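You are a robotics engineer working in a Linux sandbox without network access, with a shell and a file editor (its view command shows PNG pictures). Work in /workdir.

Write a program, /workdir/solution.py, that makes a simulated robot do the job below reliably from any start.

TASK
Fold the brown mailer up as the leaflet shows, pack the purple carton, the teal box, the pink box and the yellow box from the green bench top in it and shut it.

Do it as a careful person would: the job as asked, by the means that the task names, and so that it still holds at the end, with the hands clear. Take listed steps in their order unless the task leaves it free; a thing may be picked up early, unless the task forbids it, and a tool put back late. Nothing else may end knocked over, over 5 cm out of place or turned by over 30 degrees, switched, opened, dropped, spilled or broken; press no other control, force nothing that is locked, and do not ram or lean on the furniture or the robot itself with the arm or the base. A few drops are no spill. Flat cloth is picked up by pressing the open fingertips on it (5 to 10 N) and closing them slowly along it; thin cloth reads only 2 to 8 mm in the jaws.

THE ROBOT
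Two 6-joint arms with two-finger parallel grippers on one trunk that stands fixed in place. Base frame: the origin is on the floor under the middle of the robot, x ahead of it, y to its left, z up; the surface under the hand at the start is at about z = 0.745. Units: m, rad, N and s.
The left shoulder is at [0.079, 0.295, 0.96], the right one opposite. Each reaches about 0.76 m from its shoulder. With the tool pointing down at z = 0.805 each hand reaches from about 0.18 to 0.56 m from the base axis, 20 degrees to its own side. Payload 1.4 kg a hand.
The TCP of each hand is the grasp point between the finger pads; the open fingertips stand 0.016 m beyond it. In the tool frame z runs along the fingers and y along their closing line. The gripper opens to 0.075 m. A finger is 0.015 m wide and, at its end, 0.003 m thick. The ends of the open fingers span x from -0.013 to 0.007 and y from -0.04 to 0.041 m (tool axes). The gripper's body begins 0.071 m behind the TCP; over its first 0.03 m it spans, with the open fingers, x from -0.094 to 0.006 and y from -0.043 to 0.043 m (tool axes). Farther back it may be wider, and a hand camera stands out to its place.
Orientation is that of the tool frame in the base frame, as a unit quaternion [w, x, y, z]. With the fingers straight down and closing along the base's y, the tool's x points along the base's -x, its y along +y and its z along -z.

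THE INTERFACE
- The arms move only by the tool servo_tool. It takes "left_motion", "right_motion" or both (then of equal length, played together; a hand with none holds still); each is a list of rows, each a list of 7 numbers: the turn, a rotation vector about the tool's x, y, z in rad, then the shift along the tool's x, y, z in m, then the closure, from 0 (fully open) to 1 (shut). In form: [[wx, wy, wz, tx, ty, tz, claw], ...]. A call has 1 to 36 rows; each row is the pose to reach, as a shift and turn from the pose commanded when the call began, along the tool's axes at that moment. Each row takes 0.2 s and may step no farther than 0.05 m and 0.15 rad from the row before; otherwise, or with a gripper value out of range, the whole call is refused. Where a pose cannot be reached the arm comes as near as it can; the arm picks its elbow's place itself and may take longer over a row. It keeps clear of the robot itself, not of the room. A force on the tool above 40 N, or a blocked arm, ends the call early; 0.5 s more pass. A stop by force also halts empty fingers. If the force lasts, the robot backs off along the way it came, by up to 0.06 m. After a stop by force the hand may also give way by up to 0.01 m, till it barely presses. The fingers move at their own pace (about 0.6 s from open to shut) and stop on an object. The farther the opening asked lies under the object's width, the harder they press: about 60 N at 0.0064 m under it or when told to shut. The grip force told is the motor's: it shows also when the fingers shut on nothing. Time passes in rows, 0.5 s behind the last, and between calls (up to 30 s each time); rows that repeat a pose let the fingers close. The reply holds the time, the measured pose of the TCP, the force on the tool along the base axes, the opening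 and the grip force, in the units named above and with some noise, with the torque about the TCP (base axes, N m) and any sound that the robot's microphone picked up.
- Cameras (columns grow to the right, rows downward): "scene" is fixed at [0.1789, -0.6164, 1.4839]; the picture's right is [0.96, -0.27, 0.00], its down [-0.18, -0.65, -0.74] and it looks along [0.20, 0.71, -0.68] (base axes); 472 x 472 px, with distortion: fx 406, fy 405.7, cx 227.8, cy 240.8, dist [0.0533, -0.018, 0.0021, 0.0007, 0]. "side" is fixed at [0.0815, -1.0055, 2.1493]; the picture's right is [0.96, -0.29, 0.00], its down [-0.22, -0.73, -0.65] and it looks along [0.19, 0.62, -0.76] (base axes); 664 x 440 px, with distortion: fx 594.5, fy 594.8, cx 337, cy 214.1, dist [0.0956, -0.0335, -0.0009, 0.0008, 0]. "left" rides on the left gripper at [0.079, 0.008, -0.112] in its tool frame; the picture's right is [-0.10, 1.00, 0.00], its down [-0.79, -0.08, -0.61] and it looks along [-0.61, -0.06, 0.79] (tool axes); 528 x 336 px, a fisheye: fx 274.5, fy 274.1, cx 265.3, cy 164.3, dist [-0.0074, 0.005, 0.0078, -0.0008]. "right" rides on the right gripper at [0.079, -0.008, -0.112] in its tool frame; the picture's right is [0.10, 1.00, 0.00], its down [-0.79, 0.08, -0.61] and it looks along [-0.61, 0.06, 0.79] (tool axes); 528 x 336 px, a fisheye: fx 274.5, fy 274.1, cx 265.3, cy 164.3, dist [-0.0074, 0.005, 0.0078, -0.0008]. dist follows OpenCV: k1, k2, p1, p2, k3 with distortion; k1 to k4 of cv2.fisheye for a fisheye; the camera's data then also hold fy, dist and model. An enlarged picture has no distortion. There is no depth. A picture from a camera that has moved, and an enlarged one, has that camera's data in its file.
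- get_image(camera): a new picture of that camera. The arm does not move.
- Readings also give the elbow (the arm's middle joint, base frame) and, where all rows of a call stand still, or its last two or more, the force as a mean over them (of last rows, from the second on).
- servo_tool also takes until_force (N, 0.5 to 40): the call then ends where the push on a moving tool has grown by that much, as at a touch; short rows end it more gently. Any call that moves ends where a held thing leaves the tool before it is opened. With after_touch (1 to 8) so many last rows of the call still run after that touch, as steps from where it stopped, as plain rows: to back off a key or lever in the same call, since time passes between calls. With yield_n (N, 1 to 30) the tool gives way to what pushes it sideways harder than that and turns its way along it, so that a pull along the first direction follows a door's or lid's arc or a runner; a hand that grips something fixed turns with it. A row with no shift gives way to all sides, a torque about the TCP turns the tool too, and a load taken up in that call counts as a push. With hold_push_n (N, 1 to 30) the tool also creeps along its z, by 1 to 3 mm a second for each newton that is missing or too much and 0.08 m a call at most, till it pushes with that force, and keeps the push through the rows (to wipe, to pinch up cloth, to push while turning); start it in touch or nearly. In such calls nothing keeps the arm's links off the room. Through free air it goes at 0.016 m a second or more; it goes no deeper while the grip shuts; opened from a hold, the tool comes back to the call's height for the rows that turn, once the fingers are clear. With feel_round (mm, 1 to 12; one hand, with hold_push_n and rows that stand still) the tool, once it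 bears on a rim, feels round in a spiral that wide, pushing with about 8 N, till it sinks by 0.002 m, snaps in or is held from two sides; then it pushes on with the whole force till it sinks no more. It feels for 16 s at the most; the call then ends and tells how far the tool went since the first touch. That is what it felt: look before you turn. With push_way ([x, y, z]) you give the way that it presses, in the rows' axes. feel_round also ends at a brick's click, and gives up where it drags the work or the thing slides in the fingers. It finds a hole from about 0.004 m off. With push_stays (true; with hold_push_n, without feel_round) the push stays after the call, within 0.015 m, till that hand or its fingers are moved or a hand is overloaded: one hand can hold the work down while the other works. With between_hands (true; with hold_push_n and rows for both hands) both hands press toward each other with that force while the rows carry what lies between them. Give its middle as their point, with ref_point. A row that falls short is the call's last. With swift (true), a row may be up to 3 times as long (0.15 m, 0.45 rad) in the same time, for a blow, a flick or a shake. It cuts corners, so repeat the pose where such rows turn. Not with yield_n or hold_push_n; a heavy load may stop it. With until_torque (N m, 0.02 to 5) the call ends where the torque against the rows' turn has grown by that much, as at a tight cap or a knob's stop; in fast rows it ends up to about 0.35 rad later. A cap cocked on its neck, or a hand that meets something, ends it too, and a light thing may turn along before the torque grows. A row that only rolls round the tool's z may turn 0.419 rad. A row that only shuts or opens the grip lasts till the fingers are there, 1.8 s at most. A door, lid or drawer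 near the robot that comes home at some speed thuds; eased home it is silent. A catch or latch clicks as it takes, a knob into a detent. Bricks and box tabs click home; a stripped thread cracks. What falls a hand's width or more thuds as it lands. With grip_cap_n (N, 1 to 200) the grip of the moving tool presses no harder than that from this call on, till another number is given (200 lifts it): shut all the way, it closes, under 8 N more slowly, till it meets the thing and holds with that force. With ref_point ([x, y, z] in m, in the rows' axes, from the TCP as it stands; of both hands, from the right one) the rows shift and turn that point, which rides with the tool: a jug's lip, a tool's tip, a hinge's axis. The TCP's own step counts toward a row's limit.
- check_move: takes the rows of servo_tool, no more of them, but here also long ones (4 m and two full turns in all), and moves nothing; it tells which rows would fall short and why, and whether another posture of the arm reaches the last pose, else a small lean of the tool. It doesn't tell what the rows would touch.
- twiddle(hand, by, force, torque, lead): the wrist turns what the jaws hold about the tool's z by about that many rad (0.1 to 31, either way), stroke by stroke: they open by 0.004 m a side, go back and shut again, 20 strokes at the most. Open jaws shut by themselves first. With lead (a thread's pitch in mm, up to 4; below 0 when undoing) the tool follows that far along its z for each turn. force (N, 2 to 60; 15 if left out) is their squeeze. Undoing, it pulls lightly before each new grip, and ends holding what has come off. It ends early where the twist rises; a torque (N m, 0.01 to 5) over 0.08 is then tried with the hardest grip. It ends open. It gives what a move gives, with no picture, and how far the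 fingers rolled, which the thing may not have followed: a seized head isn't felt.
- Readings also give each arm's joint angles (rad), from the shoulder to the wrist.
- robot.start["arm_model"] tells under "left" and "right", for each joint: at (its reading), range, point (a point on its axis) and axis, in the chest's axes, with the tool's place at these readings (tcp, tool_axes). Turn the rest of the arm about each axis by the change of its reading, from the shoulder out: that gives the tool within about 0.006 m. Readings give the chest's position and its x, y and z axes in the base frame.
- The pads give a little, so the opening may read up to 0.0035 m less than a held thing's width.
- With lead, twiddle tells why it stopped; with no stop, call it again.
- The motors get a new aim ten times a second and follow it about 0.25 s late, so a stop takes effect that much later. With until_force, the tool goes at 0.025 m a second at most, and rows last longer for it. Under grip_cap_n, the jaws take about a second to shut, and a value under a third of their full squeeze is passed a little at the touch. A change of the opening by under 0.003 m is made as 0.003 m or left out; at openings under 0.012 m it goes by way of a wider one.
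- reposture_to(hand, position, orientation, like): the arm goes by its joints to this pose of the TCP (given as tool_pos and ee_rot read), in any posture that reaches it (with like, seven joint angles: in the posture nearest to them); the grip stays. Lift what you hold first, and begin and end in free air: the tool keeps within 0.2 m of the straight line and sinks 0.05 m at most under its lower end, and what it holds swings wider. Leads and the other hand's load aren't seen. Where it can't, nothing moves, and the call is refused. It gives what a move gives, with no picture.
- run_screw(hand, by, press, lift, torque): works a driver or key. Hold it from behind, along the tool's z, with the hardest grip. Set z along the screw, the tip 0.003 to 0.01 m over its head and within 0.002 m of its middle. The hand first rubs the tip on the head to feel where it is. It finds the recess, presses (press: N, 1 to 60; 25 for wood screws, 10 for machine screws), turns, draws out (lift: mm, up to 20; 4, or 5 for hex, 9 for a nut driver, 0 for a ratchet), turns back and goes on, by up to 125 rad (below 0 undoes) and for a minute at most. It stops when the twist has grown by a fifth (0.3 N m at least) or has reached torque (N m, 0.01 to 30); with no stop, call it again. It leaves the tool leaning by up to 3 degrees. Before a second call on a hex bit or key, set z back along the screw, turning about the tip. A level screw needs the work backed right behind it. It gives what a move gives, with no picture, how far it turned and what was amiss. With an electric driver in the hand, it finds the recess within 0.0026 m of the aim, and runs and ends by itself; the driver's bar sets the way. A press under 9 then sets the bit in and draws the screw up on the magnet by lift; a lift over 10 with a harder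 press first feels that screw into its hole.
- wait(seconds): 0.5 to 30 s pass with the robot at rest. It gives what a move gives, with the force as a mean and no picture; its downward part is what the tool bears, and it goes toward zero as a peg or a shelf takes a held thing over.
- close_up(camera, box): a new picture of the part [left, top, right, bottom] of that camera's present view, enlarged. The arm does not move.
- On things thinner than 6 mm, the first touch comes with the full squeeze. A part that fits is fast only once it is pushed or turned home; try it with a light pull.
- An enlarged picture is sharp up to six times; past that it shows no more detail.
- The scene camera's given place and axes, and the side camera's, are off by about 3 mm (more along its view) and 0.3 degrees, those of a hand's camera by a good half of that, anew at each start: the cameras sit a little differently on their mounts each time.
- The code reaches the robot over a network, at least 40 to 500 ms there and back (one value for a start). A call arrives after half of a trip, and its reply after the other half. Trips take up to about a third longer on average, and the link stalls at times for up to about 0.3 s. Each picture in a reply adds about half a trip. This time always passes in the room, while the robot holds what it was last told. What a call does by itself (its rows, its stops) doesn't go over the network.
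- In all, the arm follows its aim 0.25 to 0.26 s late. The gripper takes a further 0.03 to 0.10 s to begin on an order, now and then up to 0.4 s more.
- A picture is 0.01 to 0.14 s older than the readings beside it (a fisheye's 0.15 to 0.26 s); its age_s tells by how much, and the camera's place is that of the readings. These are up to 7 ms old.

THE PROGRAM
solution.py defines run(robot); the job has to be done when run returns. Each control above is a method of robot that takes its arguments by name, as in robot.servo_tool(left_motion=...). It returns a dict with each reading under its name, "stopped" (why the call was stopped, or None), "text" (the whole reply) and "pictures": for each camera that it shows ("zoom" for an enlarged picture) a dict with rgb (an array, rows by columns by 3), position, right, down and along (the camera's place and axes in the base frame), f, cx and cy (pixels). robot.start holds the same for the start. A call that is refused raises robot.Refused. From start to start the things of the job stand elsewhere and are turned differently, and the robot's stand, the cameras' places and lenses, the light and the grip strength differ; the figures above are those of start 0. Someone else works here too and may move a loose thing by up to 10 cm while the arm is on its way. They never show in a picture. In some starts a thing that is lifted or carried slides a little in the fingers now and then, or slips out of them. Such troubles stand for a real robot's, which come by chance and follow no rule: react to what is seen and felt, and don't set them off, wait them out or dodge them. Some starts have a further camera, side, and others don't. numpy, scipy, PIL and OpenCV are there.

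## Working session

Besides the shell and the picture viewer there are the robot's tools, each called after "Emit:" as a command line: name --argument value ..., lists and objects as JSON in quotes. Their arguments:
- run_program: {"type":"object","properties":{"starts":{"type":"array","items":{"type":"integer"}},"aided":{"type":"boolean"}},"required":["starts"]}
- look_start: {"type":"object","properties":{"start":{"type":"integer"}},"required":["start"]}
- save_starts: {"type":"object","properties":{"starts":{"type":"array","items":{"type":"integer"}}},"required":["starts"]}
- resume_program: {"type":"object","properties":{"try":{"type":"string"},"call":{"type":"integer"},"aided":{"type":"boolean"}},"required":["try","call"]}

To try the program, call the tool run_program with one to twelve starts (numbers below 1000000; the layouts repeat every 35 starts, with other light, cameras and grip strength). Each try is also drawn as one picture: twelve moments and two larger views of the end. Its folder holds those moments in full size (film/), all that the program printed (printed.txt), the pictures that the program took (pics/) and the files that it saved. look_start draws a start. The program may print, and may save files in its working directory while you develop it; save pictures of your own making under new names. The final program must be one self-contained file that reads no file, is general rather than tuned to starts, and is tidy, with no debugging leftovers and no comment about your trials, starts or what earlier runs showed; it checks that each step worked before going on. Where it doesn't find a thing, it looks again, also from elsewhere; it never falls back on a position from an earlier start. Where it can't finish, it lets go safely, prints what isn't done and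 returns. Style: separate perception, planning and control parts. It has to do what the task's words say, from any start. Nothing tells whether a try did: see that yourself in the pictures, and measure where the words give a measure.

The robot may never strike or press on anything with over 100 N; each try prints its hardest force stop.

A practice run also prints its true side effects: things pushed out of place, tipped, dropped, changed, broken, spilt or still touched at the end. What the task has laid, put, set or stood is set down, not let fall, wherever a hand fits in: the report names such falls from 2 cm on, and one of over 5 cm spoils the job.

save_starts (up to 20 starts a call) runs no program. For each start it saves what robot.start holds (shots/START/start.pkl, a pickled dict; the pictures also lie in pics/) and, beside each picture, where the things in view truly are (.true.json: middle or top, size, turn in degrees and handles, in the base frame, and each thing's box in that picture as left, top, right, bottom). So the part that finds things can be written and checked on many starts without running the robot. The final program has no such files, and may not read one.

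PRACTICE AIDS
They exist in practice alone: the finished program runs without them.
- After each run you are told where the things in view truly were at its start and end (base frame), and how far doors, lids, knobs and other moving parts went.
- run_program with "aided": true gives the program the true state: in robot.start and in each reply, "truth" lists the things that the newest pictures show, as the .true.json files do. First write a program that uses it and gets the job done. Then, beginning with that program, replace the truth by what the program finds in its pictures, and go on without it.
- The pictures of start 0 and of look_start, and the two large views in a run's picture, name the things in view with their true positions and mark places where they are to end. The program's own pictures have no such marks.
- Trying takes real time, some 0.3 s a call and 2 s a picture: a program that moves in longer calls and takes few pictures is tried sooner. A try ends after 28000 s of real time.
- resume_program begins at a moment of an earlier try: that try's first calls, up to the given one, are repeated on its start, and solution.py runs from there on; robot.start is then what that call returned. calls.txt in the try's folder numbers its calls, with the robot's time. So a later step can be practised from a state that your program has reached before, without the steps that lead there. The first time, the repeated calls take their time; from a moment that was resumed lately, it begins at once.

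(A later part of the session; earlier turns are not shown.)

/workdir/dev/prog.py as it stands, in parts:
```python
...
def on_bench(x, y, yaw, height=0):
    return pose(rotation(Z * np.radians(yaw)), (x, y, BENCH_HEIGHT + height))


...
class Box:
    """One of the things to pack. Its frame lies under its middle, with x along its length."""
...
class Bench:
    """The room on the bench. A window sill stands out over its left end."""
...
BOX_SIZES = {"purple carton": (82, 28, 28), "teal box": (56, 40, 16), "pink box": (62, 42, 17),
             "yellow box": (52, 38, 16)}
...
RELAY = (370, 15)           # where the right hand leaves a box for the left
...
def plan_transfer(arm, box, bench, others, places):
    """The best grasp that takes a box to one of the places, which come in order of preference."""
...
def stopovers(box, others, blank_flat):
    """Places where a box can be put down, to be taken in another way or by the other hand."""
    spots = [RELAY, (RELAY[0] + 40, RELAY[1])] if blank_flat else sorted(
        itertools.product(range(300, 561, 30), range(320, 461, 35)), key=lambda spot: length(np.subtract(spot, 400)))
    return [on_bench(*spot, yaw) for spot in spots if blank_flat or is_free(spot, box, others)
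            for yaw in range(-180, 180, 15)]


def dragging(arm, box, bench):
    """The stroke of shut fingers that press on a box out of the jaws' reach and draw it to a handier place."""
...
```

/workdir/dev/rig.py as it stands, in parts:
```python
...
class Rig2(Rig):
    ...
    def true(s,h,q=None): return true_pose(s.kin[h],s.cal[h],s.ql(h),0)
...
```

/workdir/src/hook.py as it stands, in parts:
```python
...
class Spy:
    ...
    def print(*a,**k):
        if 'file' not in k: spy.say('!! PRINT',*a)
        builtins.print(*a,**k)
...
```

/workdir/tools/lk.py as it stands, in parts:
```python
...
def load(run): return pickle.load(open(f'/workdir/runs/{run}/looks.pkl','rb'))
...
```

```bash
cd /workdir; cat src/2_models.py | sed -n 1,130p; cat tools/q.py; cat src/hook.py | head -170
```

```text
# ======================================================================================
# Models: the arms, the mailer and the boxes
# ======================================================================================

HANDS = ("left", "right")
OTHER = {"left": "right", "right": "left"}
SIDE = {"left": -1, "right": 1}         # along the mailer's x when it faces the robot
WIDEST = 75.0
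TIP = shift(-1, 0, 16)                  # from the TCP to the middle of the fingertips
CAMERA_IN_TIP = np.array([80.0, 0, -128])
JOINTS = [0, 1, 3, 4, 5, 6]             # the readings that belong to real joints


class Arm:
    """The kinematics of one arm, with the errors of its readings."""

    # Joint offsets, sag of three joints, shift and turn of the foot and of the camera's mount, and play.
    ERROR_SIZES = np.array([.02, .03, .03, .08, .03, .04, .05, .08, .1,
                            15, 15, 6, .005, .005, .04, 2, 2, 3, .003, .003, .003, .004, .002, .006])
    GIVE = 0.078                                                    # unread bending, as a share of the lag
    PLAY_LAG = np.array([4, 12, 10, 12, 12, 12]) / 1000             # the lag that takes up the play
    CENTRE = np.array([350.0, 0, 780])

    def __init__(self, hand, start):
        model, chest = start["arm_model"][hand], np.array(start["chest position"])
        self.side = SIDE[hand]
        self.points = (np.array(model["point"])[JOINTS] + chest) * 1000
        self.axes = unit(np.array(model["axis"])[JOINTS])
        self.home = np.array(model["at"])[JOINTS]
        self.low, self.high = np.array(model["range"])[JOINTS].T
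        self.low[2] = max(self.low[2], .4)      # the elbow is never stretched out straight
        tool_axes = Rotation.from_matrix(np.array(model["tool_axes"]).T).as_matrix()
        self.home_tip = pose(tool_axes, (model["tcp"] + chest) * 1000) @ TIP
        self.shoulder = np.append(self.points[0, :2], self.points[1, 2])
        self.errors = np.zeros(len(self.ERROR_SIZES))

    def chain(self, joints):
        """The tip's pose as it is read, and a point on each joint's axis and that axis."""
        moved, points, axes = np.eye(4), [], []
        for point, axis, angle in zip(self.points, self.axes, joints - self.home):
            points.append(carried(moved, point))
            axes.append(moved[:3, :3] @ axis)
            turn = rotation(axis * angle)
            moved = moved @ pose(turn, point - turn @ point)
        return moved @ self.home_tip, np.array(points), np.array(axes)

    def torques(self, joints, force, torque):
        """The joint torques (N mm) that exert a force and a torque at the tip."""
        tip, points, axes = self.chain(joints)
        return np.cross(axes, tip[:3, 3] - points) @ force + axes @ torque

    def sag_load(self, joints):
        """The weight's torque (N m) on the three joints that sag, less its usual value."""
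        tip, points, axes = self.chain(joints)
        centres = [points[1:3].mean(0), points[2:4].mean(0), points[4], carried(tip, (-43, 0, -116))]
        torque = np.zeros(6)
        for centre, mass, bearers in zip(centres, (1.4, 1.0, 0.7, 0.9), (2, 3, 4, 6)):
            lever = (centre - points[:bearers]) / 1000
            torque[:bearers] -= 9.81 * mass * (axes[:bearers, 0] * lever[:, 1] - axes[:bearers, 1] * lever[:, 0])
        return torque[1:4] - (8, 5, 0.8)

    def foot(self, errors):
        axes = rotation(errors[12:15])
        return pose(axes, errors[9:12] + self.CENTRE - axes @ self.CENTRE)

    @staticmethod
    def mount(errors):
        return pose(rotation(errors[18:21]), errors[15:18])

    def unread(self, lag, errors=None):
        """How far the links trail their readings, when these trail their orders by a lag."""
        errors = self.errors if errors is None else errors
        return self.GIVE * lag + errors[[21, 22, 22, 23, 23, 23]] * np.clip(lag / self.PLAY_LAG, -1, 1)

    def true_tip(self, joints, errors=None, load=None):
        errors = self.errors if errors is None else errors
        load = self.sag_load(joints) if load is None else load
        bent = joints + errors[:6] + np.r_[0, errors[6:9] * load / 100, 0, 0]
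        return self.foot(errors) @ self.chain(bent)[0]

    def calibrate(self, sightings):
        """Fits the errors to sightings: joint readings, their lag, and the tip's pose as its camera saw it."""
        loads = [self.sag_load(joints) for joints, _, _ in sightings]

        def misses(errors):
            rows = []
            for (joints, lag, seen), load in zip(sightings, loads):
                miss = inverse(seen) @ self.true_tip(joints - self.unread(lag, errors), errors, load) @ self.mount(errors)
                rows.append(np.r_[miss[:3, 3], 200 * cv2.Rodrigues(miss[:3, :3])[0].ravel()])
            return np.array(rows)

        self.errors = least_squares(lambda errors: np.r_[misses(errors).ravel() * 2, errors / self.ERROR_SIZES],
                                    self.errors, x_scale=self.ERROR_SIZES, method="lm", xtol=1e-3).x
        return length(misses(self.errors))

    def rough_joints(self, tips):
        """Joint angles for many tip poses, in closed form."""
        axes, along = tips[:, :3, :3], tips[:, :3, 2]
        wrist = tips[:, :3, 3] + axes @ (-43, 0, -182.3) - self.shoulder
        swing = np.arctan2(wrist[:, 1], wrist[:, 0])
        outward = np.column_stack([np.cos(swing), np.sin(swing), 0 * swing])
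        sideways = np.arcsin(np.clip((along * np.cross(Z, outward)).sum(1), -1, 1))
        pitch = np.arctan2(-along[:, 2], (along * outward).sum(1))
        pitch = np.where(pitch < -1.6, pitch + 2 * np.pi, pitch)
        out, up = length(wrist[:, :2]) - 20 - 74 * np.cos(pitch), wrist[:, 2] + 74 * np.sin(pitch)
        upper, lower, crank = 264.0, np.hypot(245, 60), np.arctan2(60, 245)
        bend = np.arccos(np.clip((out ** 2 + up ** 2 - upper ** 2 - lower ** 2) / (2 * upper * lower), -1, 1))
        lift = np.arctan2(out, up) - np.arctan2(lower * np.sin(bend), upper + lower * np.cos(bend))
        unrolled = -np.sin(pitch)[:, None] * outward - np.cos(pitch)[:, None] * Z
        roll = np.arctan2((axes[:, :, 0] * np.cross(along, unrolled)).sum(1), (axes[:, :, 0] * unrolled).sum(1))
        return np.column_stack([self.side * swing, lift, bend + crank, pitch - lift - bend - crank + np.pi / 2,
                                np.pi / 2 - self.side * sideways, self.side * roll])

    def rough_readings(self, tips):
        return self.rough_joints(inverse(self.foot(self.errors)) @ np.array(tips)) - self.errors[:6]

    def margins(self, tips):
        """For many tip poses, how far the joints keep from their limits."""
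        joints = self.rough_readings(tips)
        return np.minimum(joints - self.low, self.high - joints).min(1)

    def as_read(self, tips):
        """For many tip poses, where the robot itself takes the tip to be."""
        moved = np.eye(4)
        for point, axis, angles in zip(self.points, self.axes, (self.rough_readings(tips) - self.home).T):
            turns = np.tile(np.eye(4), (len(angles), 1, 1))
            turns[:, :3, :3] = Rotation.from_rotvec(angles[:, None] * axis).as_matrix()
            moved = moved @ shift(*point) @ turns @ shift(*-point)
        return moved @ self.home_tip

import sys,pickle; sys.path.insert(0,'/workdir/dev')
from prog import *
import prog
np.set_printoptions(precision=2,suppress=True,linewidth=200)
S=pickle.load(open('/workdir/shots/0/start.pkl','rb'));A={h:Arm(h,S) for h in HANDS}
def show(h,W,ts):
    q,m=A[h].rough_joints(np.array([W@t.tip for t in ts])),A[h].margins([W@t.tip for t in ts])
    for t,a,b in zip(ts,q,m): print((W@t.tip)[:3,3].round(),a,round(b,2))
import rig as OLD
from arm import Kin
KIN={h:Kin(S['arm_model'][h]) for h in HANDS}
def stats(h,ts,W=np.eye(4)):
    q,m=A[h].rough_joints(np.array([W@t.tip for t in ts])),A[h].margins([W@t.tip for t in ts])
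    body=min(OLD.body_gap(KIN[h],a,(t.opening or 0)/1000) for a,t in zip(q,ts))
    low=min(((lambda p,r:((p[:,2]-r)*1000-745)[np.r_[0:18,23:len(p)]].min())(*OLD.hull(KIN[h],a,0))) for a in q)
    return f'm {m.min():.2f}@{m.argmin()} body {body:.0f} low {low:.0f}'
def arms(L,R,W=np.eye(4)):
    q={h:A[h].rough_joints(np.array([W@t.tip for t in ts])) for h,ts in (('left',L),('right',R))}
    n=max(len(L),len(R))
    return round(min(OLD.clearance(KIN,{h:q[h][min(i,len(q[h])-1)] for h in HANDS},{'left':(L[min(i,len(L)-1)].opening or 0)/1000,'right':(R[min(i,len(R)-1)].opening or 0)/1000}) for i in range(n)))
import os, pickle, sys, time, traceback, copy

def _short(k):
    k=k.replace('brown mailer ','').replace('wall top','top').replace(' wall','').replace('lid wing','wing').replace('tuck flap','tuck')
    return k
def _tiny(k): return k.replace('right ','R').replace('left ','L').replace('front ear','fe').replace('back ear','be').replace('front','f').replace('back','b')
def _f(v,d=0): return '('+' '.join(f'{x:.{d}f}' for x in v)+')'

class Spy:
    def __init__(s,robot):
        s.r,s.n,s.start,s.Refused,s.things,s.t=robot,0,robot.start,robot.Refused,{},0
        s.out=open('log.txt','w');s.take(robot.start);s.shown={};s.offset=np.eye(4);s.pics=[];s.fric=[]
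    def take(s,r):
        s.t=r.get('t',s.t);s.last=r
        if r.get('truth') is not None:
            s.fresh={t['name'] for t in r['truth']}
            for t in r['truth']: s.things[t['name']]=t
    def __getattr__(s,name):
        def call(**k):
            try: r=getattr(s.r,name)(**k)
            except s.Refused as e: s.say('!! refused',name,e);raise
            s.n+=1;s.take(r)
            if r.get('stopped') or 'out of reach' in r['text'] or r.get('heard'):
                s.say('!!' if not r.get('heard') or r.get('stopped') else '..',*[l for l in r['text'].split('\n') if not l.startswith(('t:','left_','right_','left joint','right joint','chest','stops so far'))])
            return r
        return call
    def say(s,*a): print(f'#{s.n} {s.t:.0f}s',*a,file=s.out,flush=True)
    def angles(s): return {_short(k):t['now'] for k,t in s.things.items() if 'now' in t and k.startswith('brown')}
    def true_place(s,name='brown mailer'):
        t=s.things.get(name)
        if t: return s.offset@on_bench(t['centre'][0]*1000,t['centre'][1]*1000,t['yaw']+(90 if name!='brown mailer' else 0))
    def news(s):
        out=[]
        for k,v in s.angles().items():
            if abs(v-s.shown.get(k,0))>=(1 if k in('front','back') and 85<v<95 else 2): s.shown[k]=v;out.append(f'{_tiny(k)}={v:.0f}')
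        for k in ('brown mailer',*BOX_SIZES):
            t=s.things.get(k)
            if t:
                v=np.r_[np.array(t['centre'])*1000-[0,0,745],t['yaw'],t.get('tilt',0)]
                if k[0]!='b' and 'brown mailer' in s.things and s.angles().get('left inner',0)>80:
                    m=s.things['brown mailer'];w=bench_place(inverse(on_bench(m['centre'][0]*1000,m['centre'][1]*1000,m['yaw']))@on_bench(v[0],v[1],v[3]+90))
                    if abs(w[0])<150: v[:2]=w[:2];v[3]=wrapped(w[2],90)
                if np.abs(v-s.shown.get(k,999)).max()>=3: s.shown[k]=v;out.append(('M' if k[0]=='b' else k[:2])+_f(v))
        return ' '.join(out)

def _caller():
    f=sys._getframe(2);names=[]
    while f and len(names)<2:
        if isinstance(f.f_locals.get('self'),Job) and f.f_code.co_name not in('move','until','attempt','look','pick','locate') and f.f_code.co_name[0] not in '<_': names.append(f.f_code.co_name)
        f=f.f_back
    return names[0] if names else '?'

def _slim(p): return {**{k:v for k,v in p.items() if k!='rgb'},'png':cv2.imencode('.png',p['rgb'])[1]}

def run(robot):
    spy=Spy(robot);resume=HOOK.get('resume');states={};looks=[]
    if resume:
        first,st=pickle.load(open(f'/workdir/runs/{resume[0]}/states.pkl','rb'));st=st[resume[1]];spy.start=first;spy.n=resume[1]
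    first=spy.start
    job=Job(spy);rig=job.rig
    if resume:
        for h,hand in job.hands.items():
            hand.read(robot.start);e,hand.sent,(tip,op,F,M),rest=st['hands'][h];hand.arm.errors=e;hand.adrift=False;hand.order=Order(Target(tip,op,F,M),*rest)
        for k,v in st['job'].items(): setattr(job,k,v)
        job.bench=st['bench'] and Bench(*st['bench'])
        for k,v in st['boxes'].items(): job.boxes[k].__dict__.update(v)
        job.eyes.fixed,job.eyes.tints,spy.offset=st['fixed'],st['tints'],st['offset'];spy.things={**st['things'],**spy.things}
    def save(step):
        states[spy.n]=copy.deepcopy(dict(step=step,hands={h:(x.arm.errors,x.sent,(x.aim.tip,x.aim.opening,x.aim.force,x.aim.torque),(x.order.tcp,x.order.ordered,x.order.planned,x.order.way)) for h,x in job.hands.items()},
            bench=job.bench and (job.bench.front,job.bench.back,job.bench.left),job={k:v for k,v in job.__dict__.items() if k not in('rig','hands','eyes','boxes','bench') and not callable(v)},boxes={k:b.__dict__ for k,b in job.boxes.items()},fixed=job.eyes.fixed,tints=job.eyes.tints,offset=spy.offset,things=spy.things))
    def dump():
        pickle.dump((first,states),open('states.pkl','wb'));pickle.dump(looks,open('looks.pkl','wb'));pickle.dump(spy.fric,open('fric.pkl','wb'))
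    move0=rig.move
    def move(frame=np.eye(4),**k):
        try: move0(frame,**k)
        except Failed as e: spy.say('!! failed',_caller(),e);raise
        L=[];W=job.place if job.place is not None else np.eye(4)
        for h in HANDS:
            if h in k:
                x=job.hands[h];T,A=inverse(W)@x.tip,inverse(W)@x.aim.tip;F=W[:3,:3].T@x.aim.force;r=np.degrees(rotation_vector(T@inverse(A)))
                L.append(f"{h[0]}{_f(A[:3,3])}e{_f((T-A)[:3,3])}"+(f'r{_f(r)}' if length(r)>3 else '')+(f'F{_f(F)}' if length(F)>.5 else '')+(f'w{x.width:.1f}' if abs(x.width-x.aim.opening)>1.5 else '')+('R'+_f(spy.last[h+'_wrist_force']) if length(np.array(spy.last[h+'_wrist_force']))>22 else ''))
                if length(F)<.01: spy.fric.append((h,x.order.way.copy(),x.order.ordered-x.joints,x.joints,k.get('hold',0),_caller()))
        spy.say(_caller(),*L,'|',spy.news())
    rig.move=move
    init0=View.__init__
    def init(v,picture,place,tint): init0(v,picture,place,tint);v.raw=(picture,tint)
    View.__init__=init
    def keep(kind,views,**k): looks.append(dict(kind=kind,n=spy.n,who=_caller(),views=[(_slim(v.raw[0]),v.place,v.raw[1]) for v in views],true=spy.true_place(),angles=spy.angles(),things=copy.deepcopy(spy.things),offset=spy.offset,**copy.deepcopy(k)))
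    G=globals();fit0=G['fit_mailer']
    def fit(views,place,angles,unsure,*a,**k):
        t=time.process_time();out=fit0(views,place,angles,unsure,*a,**k);t=time.process_time()-t;keep('mailer',views,place=place,given=angles,unsure=unsure,out=out)
        p,a,mis=out;T=spy.true_place();TA=spy.angles()
        if T is None:
            spy.say('LOOK',_caller(),_f(bench_place(p)),' '.join(f'{_tiny(k)}={a[k]:.0f}' for k in unsure),f'mis {mis:.3f}');return out
        d=bench_place(inverse(T)@p);bad=[k for k in unsure if k in TA and abs(a[k]-TA[k])>10];off=length(np.array(d[:2]))>6 or abs(d[2])>3.5
        spy.say('LOOK',_caller(),'d'+_f(d,1),' '.join(f'{_tiny(k)}={a[k]:.0f}/{TA.get(k,np.nan):.0f}' for k in unsure),f'mis {mis:.3f} {t:.1f}s','!! OFF' if (bad or off) and job.bench is not None else '')
        if HOOK.get('fix') and job.bench is not None and (bad or off or mis>.05): return (T if off else p),{**a,**{k:TA[k] for k in bad}},0
        return out
    G['fit_mailer']=fit
    cam0=G['fit_camera']
    def cam(view,blank,place,*a):
        out=cam0(view,blank,place,*a);keep('camera',[view],blank=blank,place=place,out=out)
        spy.say('CAM',None if out is None else _f(apart(view.place,out),1));return out
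    G['fit_camera']=cam
    bench0=G['measure_bench']
    def bench(views):
        out=bench0(views);keep('bench',views);spy.say('BENCH',_f((out.front,out.back,out.left)));return out
    G['measure_bench']=bench
    cal0=job.calibrate
    def cal(*a):
        ok=cal0(*a);T=spy.true_place()
        if T is not None: spy.offset=job.place@inverse(T)@spy.offset
        spy.say('CAL',ok,'' if T is None else _f(bench_place(inverse(T)@job.place),1),*[_f(x.arm.errors/Arm.ERROR_SIZES,1) for x in job.hands.values()]);return ok
    job.calibrate=cal
    acal0=Arm.calibrate
    def acal(a,S):
        m=acal0(a,S)
        if len(S)>=7: spy.say('ARM',a.side,_f(m,1))
        return m
    Arm.calibrate=acal
    loc0=job.locate
    def locate(box,views,near=None):
        was=box.place;ok=loc0(box,views,near);T=spy.true_place(box.name);keep('box',views,name=box.name,near=near,out=box.place if ok else None,mailer=job.place)
        d=None if T is None or not ok else bench_place(inverse(T)@box.place);d=d and (d[0],d[1],wrapped(d[2],180))
        off=T is not None and (not ok or length(np.array(d[:2]))>7 or abs(d[2])>8)
        spy.say('BOX',box.colour,ok,_f(bench_place(box.place)) if ok else '','d'+_f(d,1) if d else '','!! OFF' if off else '')
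        if off and HOOK.get('fix') and box.name in spy.fresh: box.place=on_bench(*bench_place(T),job.ground_at(T[:3,3]));return True
        return ok
    job.locate=locate
    bj0,sb0=job.has_moved,G['fit_box']
    def bj(hand,box):
        got=[]
        def sb(views,b,*a):
            p=sb0(views,b,*a);got.append(p);keep('jaws',views,name=b.name,near=b.place,out=p);return p
        G['fit_box']=sb
        try: moved=bj0(hand,box)
        finally: G['fit_box']=sb0
        T=spy.true_place(box.name)
        spy.say('JAWS',box.colour,moved,'seen',_f(bench_place(inverse(box.place)@got[0])) if got and got[0] is not None else got,'true','' if T is None else _f(bench_place(inverse(box.place)@T)),'!! MOVED' if moved else '')
        return moved
    job.has_moved=bj
    look0=job.look
    def look(*a,**k):
        look0(*a,**k);save('look')
    job.look=look
    global print
    import builtins
    def print(*a,**k):
        if 'file' not in k: spy.say('!! PRINT',*a)
        builtins.print(*a,**k)
    try:
        if HOOK.get('script'): exec(HOOK['script'],dict(G,job=job,spy=spy,rig=rig));return
        steps=job.steps()[HOOK.get('first',0):HOOK.get('last',99)]
        for name,step in steps:
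            save(name);dump();spy.say('== STEP',name,'|',spy.news())
            try:
                if HOOK.get('drag') and name.startswith('clear'):
                    for b in job.boxes.values():
                        if b.place[0,3]<250 and abs(b.place[1,3])>290:
                            spy.say('!! DRAG',b.colour);job.draw_nearer('left' if b.place[1,3]>0 else 'right',b)
                step()
            except (Failed,robot.Refused) as e:
                print(f'Stopped in {name}: {e}');save('failed');job.let_go();break
        else: save('end');spy.say('== END',spy.news(),{_tiny(k):round(v) for k,v in spy.angles().items()})
    except Exception:
        print(traceback.format_exc())
    finally: dump()
```

```bash
cd /workdir; sed -n 130,276p src/2_models.py; grep -n "def body_gap" -A25 dev/rig.py tools/*.py | head -60; sed -n 1,135p src/1_geometry.py | grep -n "def leaning" -A14
```

```text
    def halfway(self, first, second):
        """A pose between two others, with the wrist turned the way that its joints allow."""
        joints = self.rough_joints(np.array([first, second])).mean(0)
        return pose(self.chain(joints)[0][:3, :3], between(first, second, .5)[:3, 3])

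    def joints_for(self, tip):
        """The joint readings at which the fingertips truly are at a pose."""
        asked = tip
        for _ in range(3):
            joints = self.rough_joints(asked[None])[0]
            reached = self.true_tip(joints)
            asked = tip @ inverse(reached) @ asked
        free = self.rough_joints(asked[None])[0]
        joints = np.clip(free, self.low + .01, self.high - .01)

        def miss(values):
            step = inverse(tip) @ self.true_tip(values)
            return np.r_[step[:3, 3], 40 * rotation_vector(step)]

        if (joints != free).any():      # at a joint's limit the fingers' place counts for more than their slant
            joints = least_squares(miss, joints, bounds=(self.low + .005, self.high - .005), xtol=1e-3, max_nfev=12).x
        if length(miss(joints)) > 30:
            raise Failed("a pose is out of reach")
        return joints


CARD = 2.8


def mailer_panels():
    """Each panel's parent, its outline in the flat blank, and a point and the axis of its hinge."""
    ear = [(95, 62.4), (146, 62.4), (150, 66.4), (150, 109.3), (125.3, 123.2), (95, 125.6)]
    panels = {
        "base": (None, [(-98.2, -59), (98.2, -59), (98.2, 59), (-98.2, 59)], None, None),
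        "front": ("base", [(-95, -127), (-11, -127), (-9.5, -121.5), (-5.5, -117.5), (0, -116), (5.5, -117.5),
                           (9.5, -121.5), (11, -127), (95, -127), (95, -59), (-95, -59)], -59 * Y, -X),
        "back": ("base", [(-95, 59), (95, 59), (95, 127), (-95, 127)], 59 * Y, X),
        "lid": ("back", [(-87.4, 127), (87.4, 127), (87.4, 242), (-87.4, 242)], 127 * Y, X),
        "tuck": ("lid", [(-82.6, 242), (82.6, 242), (82.6, 283), (81, 291), (76.5, 298), (70, 302.3), (62, 304),
                         (-62, 304), (-70, 302.3), (-76.5, 298), (-81, 291), (-82.6, 283)], 242 * Y, X),
    }
    on_the_right = {
        "front ear": ("front", 95, [(x, -y) for x, y in ear[::-1]]),
        "back ear": ("back", 95, ear),
        "outer": ("base", 98.2, [(98.2, -59), (104, -60.4), (166.2, -60.4), (166.2, 60.4), (104, 60.4), (98.2, 59)]),
        "top": ("outer", 166.2, [(166.2, -56.3), (173.2, -56.1), (173.2, 56.1), (166.2, 56.3)]),
        "inner": ("top", 173.2, [(173.2, -56.1), (239.5, -53.4), (239.5, -43), (242.4, -41), (242.4, -21.5),
                                 (239.5, -19.5), (239.5, 19.5), (242.4, 21.5), (242.4, 41), (239.5, 43),
                                 (239.5, 53.4), (173.2, 56.1)]),
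        "wing": ("lid", 87.4, [(87.4, 130), (96, 131), (107, 135.5), (117, 142.5), (127, 152), (137, 164),
                               (146.2, 178.5), (146.2, 215), (87.4, 235.5)]),
    }
    for (name, (parent, hinge, outline)), (hand, side) in itertools.product(on_the_right.items(), SIDE.items()):
        parent = f"{hand} {parent}" if parent in on_the_right else parent
        panels[f"{hand} {name}"] = (parent, [(side * x, y) for x, y in outline[::side]], side * hinge * X, -side * Y)
    return panels


PANELS = mailer_panels()
WALLS_UP = {"front": 90, "back": 90}


def panel_poses(angles):
    """For each panel the pose that takes its place in the blank to its place after folding."""
    poses = {"base": shift(z=CARD / 2)}
    for name, (parent, _, point, axis) in PANELS.items():
        if parent:
            angle = angles.get(name, 0)
            poses[name] = poses[parent] @ turn_about(point, axis, angle) if angle else poses[parent]
    return poses


def folded(points, angles):
    """Joins points that are given per panel, in the blank, after folding."""
    poses = panel_poses(angles)
    return np.vstack([carried(poses[name], part) for name, part in points.items()])


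def blank_border():
    """Points on the flat blank's border and the outward normals there."""
    points, normals = [], []
    for name, (_, outline, _, _) in PANELS.items():
        corners = along_outline(outline, 6)
        for a, b in zip(corners, np.roll(corners, -1, axis=0)):
            middle, normal = (a + b) / 2, unit([b[1] - a[1], a[0] - b[0]])
            if length(b - a) > 3 and all(depth_in(other[1], middle + 0.7 * normal) < 0 for other in PANELS.values()):
                points.append(middle)
                normals.append(normal)
    return in_space(points), in_space(normals)


def inner_points(spacing, margin):
    """A grid of points on each panel that is wide enough for one."""
    grid = list(itertools.product(np.arange(-225, 226, spacing), np.arange(-110, 300, spacing)))
    points = {name: [point for point in grid if depth_in(panel[1], point) >= margin] for name, panel in PANELS.items()}
    return {name: in_space(part) for name, part in points.items() if part}


BORDER, BORDER_NORMALS = blank_border()
OUTLINES = {name: in_space(along_outline(panel[1], 60)) for name, panel in PANELS.items()}
SURFACE = inner_points(25, 4)
BLANK_MIDDLE = 55 * Y

# The edges that are cut across the flutes show as dark lines, even in front of other card.
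FLUTED_EDGES = {"front": in_space([(x, -127) for x in range(-90, 91, 5) if abs(x) > 12])}
for _hand, (_wall, _way) in itertools.product(HANDS, (("front", -1), ("back", 1))):
    _xs = np.arange(100, 150, 3)
    _ys = np.interp(_xs, (95, 125.3, 150), (125.6, 123.2, 109.3))
    FLUTED_EDGES[f"{_hand} {_wall} ear"] = in_space(np.column_stack([SIDE[_hand] * _xs, _way * _ys]))


class Box:
    """One of the things to pack. Its frame lies under its middle, with x along its length."""

    def __init__(self, name, size):
        self.name, self.size = name, np.array(size, float)
        self.colour = name.split()[0]
        self.radius = length(self.size[:2]) / 2
        self.corners = np.array(list(itertools.product((-.5, .5), (-.5, .5), (0, 1)))) * self.size
        self.place = None
        self.packed = False


class Bench:
    """The room on the bench. A window sill stands out over its left end."""

    SILL_DEPTH, SILL_UNDERSIDE = 62, 855

    def __init__(self, front, back, left):
        self.front, self.back, self.left = front, back, left
        aside = float(np.clip(left - 570, -100, 0))
        self.parking_row = 440 + aside
        # Where the mailer lies for each job. At first it is turned, so that its lid keeps clear of the leaflet.
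        self.for_front = on_bench(np.clip(back - 265, 372, 385), 40 + aside / 3, -42)
        self.for_back = on_bench(np.clip(back - 265, 372, 385), 40 + aside, -42)
        self.for_ears = on_bench(373, 0, -90)
        self.for_right_side = on_bench(395, 0, -90)
        self.for_left_side = on_bench(395, aside, -90)
        self.for_packing = on_bench(387, 0, -90)
        self.for_lid = on_bench(404, 0, -90)


BOX_SIZES = {"purple carton": (82, 28, 28), "teal box": (56, 40, 16), "pink box": (62, 42, 17),
             "yellow box": (52, 38, 16)}


dev/rig.py:108:def body_gap(k,q,w):
dev/rig.py-109-    p,r=hull(k,q,w);e=np.maximum(p[:,[0,2]]-[.175,.885],0);d=(np.linalg.norm(e,axis=1)-r).min()
dev/rig.py-110-    return 1000*min(d,(np.linalg.norm(p[18:]-k.P[1],axis=1)-r[18:]-.075).min())
104:def leaning(lean, azimuth, roll):
105-    """Axes of a tool whose body leans toward the azimuth; at roll 180 its camera hangs below."""
106-    toward = X * cosd(azimuth) + Y * sind(azimuth)
107-    upright = axes_along(-toward * sind(lean) - Z * cosd(lean), Z * sind(lean) - toward * cosd(lean))
108-    return upright @ rotation(Z * np.radians(roll))
109-
110-
111-def on_bench(x, y, yaw, height=0):
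112-    return pose(rotation(Z * np.radians(yaw)), (x, y, BENCH_HEIGHT + height))
113-
114-
115-def bench_place(matrix):
116-    """x, y and yaw of a pose."""
117-    return matrix[0, 3], matrix[1, 3], np.degrees(np.arctan2(matrix[1, 0], matrix[0, 0]))
118-
```

```bash
cd /workdir; cat src/5_control.py; cat tools/l.sh tools/build.sh
```

```text
# ======================================================================================
# Control
# ======================================================================================

class Slipped(Failed):
    """What a hand carried has left it."""


class Order:
    """What is commanded to one hand in one row, and what that is meant to bring about."""

    def __init__(self, target, tcp, ordered, planned, way):
        self.target, self.tcp, self.ordered, self.planned, self.way = target, tcp, ordered, planned, way

    def at(self, tcp):
        return Order(self.target, tcp, self.ordered, self.planned, self.way)


class Hand:
    """One arm's state. Its soft joints are commanded beyond their aim, by friction and load."""

    STIFFNESS = np.array([80e3, 80e3, 80e3, 10e3, 10e3, 10e3])      # N mm / rad
    LAG_RISING = np.array([8, 23, 15, 22, 18, 20]) / 1000           # rad
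    LAG_FALLING = np.array([6, 29, 20, 27, 20, 20]) / 1000

    def __init__(self, name, start):
        self.name, self.arm = name, Arm(name, start)
        self.read(start)
        self.sent, self.adrift = self.tcp, True
        self.give_up()

    def read(self, reply):
        w, *xyz = reply[f"{self.name}_ee_rot"]
        self.tcp = pose(Rotation.from_quat([*xyz, w]).as_matrix(), np.array(reply[f"{self.name}_tool_pos"]) * 1000)
        self.joints = np.array(reply[f"{self.name}_joint angles"])[JOINTS]
        self.width = reply[f"{self.name}_grip_width"] * 1000

    def give_up(self):
        """Takes where the hand is as its aim."""
        target = Target(self.arm.true_tip(self.joints), min(self.width, WIDEST))
        self.order = Order(target, self.sent, self.joints, self.joints, np.zeros(6))

    @property
    def aim(self):
        return self.order.target

    @property
    def lag(self):
        return self.order.ordered - self.joints

    @property
    def links(self):
        return self.joints - self.arm.unread(self.lag)

    @property
    def tip(self):
        return self.arm.true_tip(self.links)

    def softness(self, way):
        """How far the tip gives for each newton along a direction."""
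        torques = self.arm.torques(self.order.planned, way, np.zeros(3))
        return (1 + Arm.GIVE) * (torques ** 2 / self.STIFFNESS).sum()

    def orders(self, targets, from_reading):
        way, last, orders = self.order.way.copy(), (self.links if from_reading else self.order.planned).copy(), []
        for target in targets:
            joints = self.arm.joints_for(target.tip)
            moving = np.abs(joints - last) > .002
            way[moving], last[moving] = np.sign(joints - last)[moving], joints[moving]
            lag = way * np.where(way > 0, self.LAG_RISING, self.LAG_FALLING)
            lag += self.arm.torques(joints, target.force, target.torque) / self.STIFFNESS
            ordered = np.clip(joints + lag + self.arm.unread(lag), self.arm.low + .02, self.arm.high - .02)
            orders.append(Order(target, self.arm.chain(ordered)[0] @ inverse(TIP), ordered, joints, way.copy()))
        return orders

    def row(self, order):
        step = inverse(self.sent) @ order.tcp
        closure = float(np.clip(1 - order.target.opening / WIDEST, 0, 1))
        return [*rotation_vector(step).tolist(), *(step[:3, 3] / 1000).tolist(), closure]


class Rig:
    """Plays paths of targets on the robot."""

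    ROW_TIME, MOST_ROWS = 0.2, 36
    STOPPED = r"row (?P<row>\d+) \((?P<hand>left|right) hand"
    SHORT = r"(?P<hand>left|right) hand out of reach.*?row (?P<row>\d+)(.*by (?P<m>[\d.]+) m and (?P<rad>[\d.]+) rad)?"

    def __init__(self, robot):
        self.robot, self.clicks, self.still = robot, 0, False
        self.hands = {name: Hand(name, robot.start) for name in HANDS}

    def move(self, frame=np.eye(4), speed=150, spin=40, hold=0, grip=None, from_reading=False, carrying=False, **paths):
        """Takes each named hand through its targets, which are given in a frame."""
        current = {name: self.hands[name].aim for name in paths}
        steps = {name: [] for name in paths}
        last = max(len(path) for path in paths.values()) - 1
        for index in range(last + 1):
            wanted = {name: path[min(index, len(path) - 1)].moved(frame) for name, path in paths.items()}
            count = 1
            for name, target in wanted.items():
                target.opening = current[name].opening if target.opening is None else target.opening
                distance, angle = apart(current[name].tip, target.tip)
                seconds = max(distance / speed, angle / spin, length(target.force - current[name].force) / 30)
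                count = max(count, int(np.ceil(seconds / self.ROW_TIME - 1e-6)))
            shares = np.arange(1, count + 1) / count
            if hold and index == last and count > 2 and speed >= 130:       # eased, so that the arm does not swing
                shares = np.insert(shares, -1, 1 - .3 / count)
            for name in paths:
                steps[name] += [current[name].toward(wanted[name], share) for share in shares]
            current = wanted
        orders = [self.hands[name].orders(steps[name], from_reading) for name in paths]
        rows = [dict(zip(paths, row)) for row in zip(*orders)]
        self.still = False
        self._play(rows + rows[-1:] * hold, {} if grip is None else {"grip_cap_n": grip}, carrying)

    def settle(self, name):
        """Takes out what friction has left of a hand's error in free air."""
        for _ in range(2):
            if apart(self.hands[name].tip, self.hands[name].aim.tip)[0] > 2:
                self.move(**{name: [self.hands[name].aim]}, from_reading=True, hold=1)

    def wait(self, seconds):
        self._read(self.robot.wait(seconds=seconds))

    def _anchor(self, hand):
        """Rows are steps from the commanded pose, which a stop blurs: commands that pose outright."""
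        *xyz, w = Rotation.from_matrix(hand.sent[:3, :3]).as_quat().tolist()
        try:
            reply = self.robot.reposture_to(hand=hand.name, position=(hand.sent[:3, 3] / 1000).tolist(),
                                            orientation=[w, *xyz], like=np.insert(hand.joints, 2, 0).tolist())
        except self.robot.Refused:
            return
        self._read(reply)
        hand.adrift, self.still = bool(reply["stopped"]), False

    def come_to_rest(self):
        """Waits until the hands have stopped swinging."""
        for hand in self.hands.values():
            if hand.adrift and hand.aim.tip[2, 3] > 900:
                self._anchor(hand)
        for _ in range(0 if self.still else 3):
            before = [hand.tcp for hand in self.hands.values()]
            self.wait(.5)
            if all(apart(tcp, hand.tcp)[0] < 1 for tcp, hand in zip(before, self.hands.values())):
                break
        self.still = True

    def _read(self, reply):
        self.clicks += str(reply.get("heard")).count("click")
        for hand in self.hands.values():
            hand.read(reply)

    def _within_limits(self, rows):
        """Puts rows in between where a step is longer than the robot allows."""
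        last, result = {name: hand.sent for name, hand in self.hands.items()}, []
        for row in rows:
            count = int(np.max([np.divide(apart(last[name], row[name].tcp), (49, 8.4)) for name in row])) + 1
            result += [{name: order.at(between(last[name], order.tcp, (k + 1) / count)) for name, order in row.items()}
                       for k in range(count)]
            last = {name: order.tcp for name, order in row.items()}
        return result

    def _play(self, rows, options, carrying):
        rows, patience = self._within_limits(rows), 20
        while rows:
            batch, rows = rows[:self.MOST_ROWS], rows[self.MOST_ROWS:]
            before = {name: hand.order for name, hand in self.hands.items()}
            motions = {f"{name}_motion": [self.hands[name].row(row[name]) for row in batch] for name in batch[0]}
            reply = self.robot.servo_tool(**motions, **options)
            self._read(reply)
            for name, order in batch[-1].items():
                self.hands[name].order, self.hands[name].sent = order, order.tcp
            stop, short = reply["stopped"] or "", re.search(self.SHORT, reply["text"])
            if not stop and not short:
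                continue
            for hand in self.hands.values():
                hand.sent, hand.adrift = hand.tcp, True
                self._anchor(hand)
            found = re.search(self.STOPPED, stop) or short
            done, name = (min(int(found["row"]), len(batch)), found["hand"]) if found else (len(batch), HANDS[0])
            # A pose that is all but reached, a jolt on a hand that stands still, or card that gives way in the jaws
            # is no reason to give up.
            lately = [row.get(name, before[name]).target.tip for row in [before, *batch][:done + 1][-4:]]
            jolted = "force" in stop and apart(lately[0], lately[-1])[0] < 6
            nearly = not stop and float(short["m"] or 1) < .012 and float(short["rad"] or 1) < .12
            patience -= 1 if nearly else 6
            if patience < 0 or not (jolted or not stop or "left the tool" in stop and not carrying):
                for hand in self.hands.values():
                    hand.give_up()
                raise Slipped(stop) if "left the tool" in stop else Failed(stop or "an arm fell short")
            rows = [{**before, **row} for row in batch[done - 1:] + rows]
            if nearly:
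                for row in [row for row in rows if np.allclose(row[name].tcp, rows[0][name].tcp)]:
                    row[name] = row[name].at(self.hands[name].sent)
            rows = self._within_limits(rows)


class Eyes:
    """Takes pictures, and gives them the true poses of their cameras."""

    def __init__(self, rig):
        self.rig, self.robot, self.hands = rig, rig.robot, rig.hands
        pictures = self.robot.start["pictures"]
        self.lenses = {name: Lens(picture) for name, picture in pictures.items()}
        self.seats = {name: inverse(self._bearer(name)) @ camera_pose(picture) for name, picture in pictures.items()}
        self.fixed = {name: np.eye(4) for name in pictures if name not in HANDS}
        self.tints = {}

    def _bearer(self, camera):
        return self.hands[camera].tcp @ TIP if camera in HANDS else np.eye(4)

    def _correction(self, camera):
        if camera not in HANDS:
            return self.fixed[camera]
        hand = self.hands[camera]
        return hand.tip @ hand.arm.mount(hand.arm.errors) @ inverse(self._bearer(camera))

    def _view(self, camera, picture):
        return View(picture, self._correction(camera) @ camera_pose(picture), self.tints[camera])

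    def whole(self, camera):
        self.rig.come_to_rest()
        picture = self.robot.get_image(camera=camera)["pictures"][camera]
        if camera not in self.tints:
            self.tints[camera] = bench_tint(picture["rgb"])
        return self._view(camera, picture)

    def close(self, camera, points):
        """An enlarged view of some points."""
        self.rig.come_to_rest()
        lens = self.lenses[camera]
        place = self._correction(camera) @ self._bearer(camera) @ self.seats[camera]
        pixels = lens.project(carried(inverse(place), points))
        size = np.array([lens.width, lens.height])
        margin = 30 * lens.focal[0] / length(points.mean(0) - place[:3, 3])
        low = np.clip(pixels.min(0) - margin, 0, size - 60)
        high = np.clip(pixels.max(0) + margin, low + 60, size)
        box = [int(value) for value in (*low, *high)]
        return self._view(camera, self.robot.close_up(camera=camera, box=box)["pictures"]["zoom"])


cd /workdir; cat src/[1-6]_*.py > dev/prog.py; for n in "$@"; do sed -n "${n}p" dev/prog.py; done
cd /workdir; cat src/[1-6]_*.py > dev/prog.py
if [ "$1" = final ]; then cp dev/prog.py solution.py; else (cat dev/prog.py; echo; echo "HOOK=dict($1)"; cat src/hook.py) > solution.py; fi
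```

```bash
cd /workdir; sh tools/l.sh; cat > /tmp/map.py <<'EOF'
import sys; sys.path[:0]=['tools','dev']
from q import *
import glob, json
bench=Bench(140,640,600)
rows=[]
for n in range(35):
    try:
        f=glob.glob(f'shots/{n}/pics/*.true.json')
        T={}
        for x in f:
            j=json.load(open(x))
            for t in (j if isinstance(j,list) else j.get('things',[])): T[t['name']]=t
        rows.append((n,[(k[:2],round(T[k]['centre'][0]*1000),round(T[k]['centre'][1]*1000)) for k in BOX_SIZES if k in T], [round(v*1000) for v in T['brown mailer']['centre'][:2]]))
    except Exception as e: print(n,e)
for r in rows: print(r)
EOF
python3 /tmp/map.py; grep -h BENCH runs/08[5-7]*/log.txt | awk '{print $4,$5,$6}' | sort | tr '\n' ' '
```

```text
(0, [('pu', 554, -167), ('te', 269, -225), ('pi', 279, 354), ('ye', 543, 309)], [436, 137])
(1, [('pu', 510, -233), ('te', 408, -240), ('pi', 496, 334), ('ye', 388, 398)], [339, 56])
(2, [('pu', 369, -334), ('te', 542, -313), ('pi', 561, 277), ('ye', 357, 287)], [450, 15])
(3, [('pu', 569, -240), ('te', 413, -210), ('pi', 443, 436), ('ye', 601, 157)], [394, 23])
(4, [('pu', 278, -267), ('te', 532, -239), ('pi', 327, 354), ('ye', 242, 301)], [328, 29])
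(5, [('pu', 362, -329), ('te', 573, -225), ('pi', 333, 366), ('ye', 245, 299)], [291, 12])
(6, [('pu', 338, -304), ('te', 466, -234), ('pi', 258, 324), ('ye', 547, 232)], [369, 18])
(7, [('pu', 679, -209), ('te', 552, -230), ('pi', 373, 380), ('ye', 361, 295)], [436, 59])
(8, [('pu', 391, -239), ('te', 631, -172), ('pi', 364, 400), ('ye', 619, 284)], [378, 107])
(9, [('pu', 503, -398), ('te', 624, -368), ('pi', 431, 310), ('ye', 422, 194)], [444, -113])
(10, [('pu', 349, -347), ('te', 545, -215), ('pi', 679, 334), ('ye', 427, 310)], [375, -67])
(11, [('pu', 555, -120), ('te', 658, -122), ('pi', 668, 313), ('ye', 394, 433)], [421, 134])
(12, [('pu', 360, -319), ('te', 658, -287), ('pi', 552, 290), ('ye', 430, 320)], [435, 3])
(13, [('pu', 248, -214), ('te', 576, -260), ('pi', 549, 268), ('ye', 283, 400)], [358, 12])
(14, [('pu', 645, -241), ('te', 679, -337), ('pi', 689, 142), ('ye', 687, 260)], [421, -35])
(15, [('pu', 456, -337), ('te', 633, -226), ('pi', 568, 259), ('ye', 545, 339)], [439, -38])
(16, [('pu', 361, -211), ('te', 437, -138), ('pi', 456, 396), ('ye', 358, 476)], [320, 119])
(17, [('pu', 370, -150), ('te', 633, -110), ('pi', 641, 344), ('ye', 556, 439)], [445, 61])
(18, [('pu', 299, -351), ('te', 422, -329), ('pi', 657, 113), ('ye', 346, 302)], [358, -69])
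(19, [('pu', 734, -324), ('te', 646, -239), ('pi', 555, 272), ('ye', 373, 295)], [434, -46])
(20, [('pu', 407, -202), ('te', 658, -95), ('pi', 584, 352), ('ye', 467, 416)], [465, 114])
(21, [('pu', 205, -401), ('te', 469, -407), ('pi', 418, 184), ('ye', 531, 131)], [319, -107])
(22, [('pu', 385, -328), ('te', 534, -378), ('pi', 537, 318), ('ye', 455, 258)], [437, -48])
(23, [('pu', 292, -268), ('te', 536, -151), ('pi', 264, 420), ('ye', 518, 377)], [318, 58])
(24, [('pu', 341, -218), ('te', 630, -205), ('pi', 526, 390), ('ye', 625, 235)], [458, -6])
(25, [('pu', 537, -166), ('te', 204, -155), ('pi', 234, 367), ('ye', 338, 476)], [355, 199])
(26, [('pu', 321, -258), ('te', 219, -186), ('pi', 430, 397), ('ye', 326, 257)], [321, 26])
(27, [('pu', 510, -165), ('te', 217, -268), ('pi', 465, 276), ('ye', 206, 331)], [297, 10])
(28, [('pu', 340, -229), ('te', 590, -247), ('pi', 387, 347), ('ye', 611, 385)], [412, 19])
(29, [('pu', 477, -217), ('te', 634, -151), ('pi', 549, 468), ('ye', 536, 300)], [448, 81])
(30, [('pu', 594, -244), ('te', 569, -64), ('pi', 495, 364), ('ye', 338, 449)], [377, 115])
(31, [('pu', 287, -169), ('te', 411, -182), ('pi', 576, 311), ('ye', 445, 419)], [396, 115])
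(32, [('pu', 238, -206), ('te', 340, -226), ('pi', 296, 370), ('ye', 395, 344)], [300, 50])
(33, [('pu', 289, -231), ('te', 409, -227), ('pi', 605, 209), ('ye', 418, 502)], [377, 38])
(34, [('pu', 331, -196), ('te', 482, -276), ('pi', 262, 336), ('ye', 496, 347)], [317, 90])
(145 615 635) (145 615 640) (145 625 535) (145 625 595) (145 630 555) (145 635 490) (145 635 645) (150 630 590) (150 635 645) (155 640 490) (180 680 595) (180 685 635) (185 675 645) (185 680 495) (190 675 645) (190 680 645) (195 680 588) (195 680 590) (230 730 645) (235 730 545) (235 730 645) (235 735 535) (235 735 700) (235 740 650) (270 775 590) (275 775 490) (275 780 490) (275 780 495) (280 770 540) (284 785 490) (285 785 535) (290 780 645) (290 780 695) (290 785 600) (290 785 640) (295 790 500) 
```

```bash
cd /workdir; cat > /tmp/map.py <<'EOF'
import sys; sys.path[:0]=['tools','dev']
from q import *
from multiprocessing import Pool
bench=Bench(145,630,600)
def cell(a):
    name,x,y,yaw=a
    box=Box(name,BOX_SIZES[name]);box.place=on_bench(x,y,yaw)
    h='left' if y>RELAY[1]-50 else 'right'
    if plan_transfer(A[h],box,bench,[],stopovers(box,[],True)): return 'G'
    try: dragging(A[h],box,bench);return 'd'
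    except Failed: return '.'
if __name__=='__main__':
    ys=range(-480,481,30)
    with Pool(8) as p:
        for name in ('teal box','purple carton'):
            print(name,list(ys))
            for x in range(160,261,10):
                print(x,' '.join(''.join(p.map(cell,[(name,x,y,w) for w in (-45,0,45,90)])) for y in ys))
EOF
nproc; time python3 /tmp/map.py
```

```text
2
teal box [-480, -450, -420, -390, -360, -330, -300, -270, -240, -210, -180, -150, -120, -90, -60, -30, 0, 30, 60, 90, 120, 150, 180, 210, 240, 270, 300, 330, 360, 390, 420, 450, 480]
160 .... .... .... .... .... .... .... .... .... .... .... .... .... .... .... .... .... .... .... .... .... .... .... .... .... .... .... .... .... .... .... .... ....
170 .... .... .... .... .... .... .... .... .... .... .... .... .... .... .... .... .... .... .... .... .... .... .... .... .... .... .... .... .... .... .... .... ....
180 .... .... .... .... .... .... .... .... .... .... .... .... .... .... .... .... .... .... .... .... .... .... .... .... .... .... .... .... .... .... .... .... ....
190 .G.G .G.G .G.G .G.G .G.G .G.G .G.G .G.G .G.G .G.G .G.G .G.G .G.G dGdG dGdG .G.. .G.. .G.. dGdG dGdG .G.G .G.G .G.G .G.G .G.G .G.G .G.G .G.G .G.G .G.G .G.G .G.G .G..
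200 GGGG GGGG GGGG GGGG GGGG GGGG GGGG GGGG GGGG GGGG GGGG GGGG GGGG GGGG GGGd GGGd GGGd GGGd GGGd GGGG GGGG GGGG GGGG GGGG GGGG GGGG GGGG GGGG GGGG GGGG GGGG GGGG GGG.
210 GGGG GGGG GGGG GGGG GGGG GGGG GGGG GGGG GGGG GGGG GGGG GGGG GGGG GGGG GGGG GGGd GGGG GGGG GGGG GGGG GGGG GGGG GGGG GGGG GGGG GGGG GGGG GGGG GGGG GGGG GGGG GGGG GGGd
220 GGGG GGGG GGGG GGGG GGGG GGGG GGGG GGGG GGGG GGGG GGGG GGGG GGGG GGGG GGGG GGGd GGGd GGGG GGGG GGGG GGGG GGGG GGGG GGGG GGGG GGGG GGGG GGGG GGGG GGGG GGGG GGGG GGGd
230 GGGG GGGG GGGG GGGG GGGG GGGG GGGG GGGG GGGG GGGG GGGG GGGG GGGG GGGG GGGG GGGd GGGd GGGG GGGG GGGG GGGG GGGG GGGG GGGG GGGG GGGG GGGG GGGG GGGG GGGG GGGG GGGG GGGd
240 GGGG GGGG GGGG GGGG GGGG GGGG GGGG GGGG GGGG GGGG GGGG GGGG GGGG GGGG GGGG GGGG GGGG GGGG GGGG GGGG GGGG GGGG GGGG GGGG GGGG GGGG GGGG GGGG GGGG GGGG GGGG GGGG GGGd
250 GGGG GGGG GGGG GGGG GGGG GGGG GGGG GGGG GGGG GGGG GGGG GGGG GGGG GGGG GGGG GGGG GGGG GGGG GGGG GGGG GGGG GGGG GGGG GGGG GGGG GGGG GGGG GGGG GGGG GGGG GGGG GGGG GGGG
260 GGGG GGGG GGGG GGGG GGGG GGGG GGGG GGGG GGGG GGGG GGGG GGGG GGGG GGGG GGGG GGGG GGGG GGGG GGGG GGGG GGGG GGGG GGGG GGGG GGGG GGGG GGGG GGGG GGGG GGGG GGGG GGGG GGGG
purple carton [-480, -450, -420, -390, -360, -330, -300, -270, -240, -210, -180, -150, -120, -90, -60, -30, 0, 30, 60, 90, 120, 150, 180, 210, 240, 270, 300, 330, 360, 390, 420, 450, 480]
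160 .G.. .G.. .G.. .G.. .G.. .G.. .G.. .G.. .G.. .G.. .G.. .G.. .G.. .G.. .G.. .G.. .G.. .G.. .G.. .G.. .G.. .G.. .G.. .G.. .G.. .G.. .G.. .G.. .G.. .G.. .G.. .G.. ....
170 .G.. .G.. .G.. .G.. .G.. .G.. .G.. .G.. .G.. .G.. .G.. .G.. .G.. .G.. .G.. .G.. .G.. .G.. .G.. .G.. .G.. .G.. .G.. .G.. .G.. .G.. .G.. .G.. .G.. .G.. .G.. .G.. ....
180 .G.. .G.. .G.. .G.. .G.. .G.. .G.. .G.. .G.. .G.. .G.. .G.. .G.. .G.. .G.. .G.. .G.. .G.. .G.. .G.. .G.. .G.. .G.. .G.. .G.. .G.. .G.. .G.. .G.. .G.. .G.. .G.. ....
190 .G.. .G.. .G.. .G.. .G.. .G.. .G.. .G.. .G.. .G.. .G.. .G.. .G.. dGdd dGdd .G.. .G.. .G.. dGdd dGdd .G.. .G.. .G.. .G.. .G.. .G.. .G.. .G.. .G.. .G.. .G.. .G.. ....
200 dGGd dGGd GGGd GGGd GGGd GGGd GGGd GGGd GGGd GGGd GGGd GGdd GGdd GGdd GGdd dGGd dGGd dGGd dGGd dGGd dGGd dGGd GGGd GGGd GGGd GGGd GGGd GGGd GGGd GGdd GGdd GGdd G...
210 GGGd GGGd GGGd GGGd GGGd GGGd GGGd GGGd GGGd GGGd GGGd GGGd GGGd GGGd GGdd dGGd dGGd dGGd dGGd GGGd GGGd GGGd GGGd GGGd GGGd GGGd GGGd GGGd GGGd GGGd GGdd GGdd Gddd
220 GGGd GGGd GGGd GGGd GGGd GGGd GGGd GGGd GGGd GGGd GGGd GGGd GGGd GGGd GGGd dGGd dGGd dGGd GGGd GGGd GGGd GGGd GGGd GGGd GGGd GGGd GGGd GGGd GGGd GGGd GGdd GGdd Gddd
230 GGGd GGGd GGGd GGGd GGGd GGGd GGGd GGGd GGGd GGGd GGGd GGGd GGGd GGGd GGGd dGGd dGGd GGGd GGGd GGGd GGGd GGGd GGGd GGGd GGGd GGGd GGGd GGGd GGGd GGGd GGdd GGdd Gddd
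240 GGGd GGGd GGGd GGGd GGGd GGGd GGGd GGGd GGGd GGGd GGGd GGGd GGGd GGGd GGGd GGGd GGGd GGGd GGGd GGGd GGGd GGGd GGGd GGGd GGGd GGGd GGGd GGGd GGGd GGGd GGdd GGdd Gddd
250 GGGG GGGG GGGG GGGG GGGG GGGG GGGG GGGG GGGG GGGG GGGG GGGG GGGG GGGG GGGG GGGG GGGG GGGG GGGG GGGG GGGG GGGG GGGG GGGG GGGG GGGG GGGG GGGG GGGG GGGG GGdG GGdG GddG
260 GGGG GGGG GGGG GGGG GGGG GGGG GGGG GGGG GGGG GGGG GGGG GGGG GGGG GGGG GGGG GGGG GGGG GGGG GGGG GGGG GGGG GGGG GGGG GGGG GGGG GGGG GGGG GGGG GGGG GGGG GGGG GGdG GddG
real	4m27.517s
user	8m27.539s
sys	0m0.608s
```

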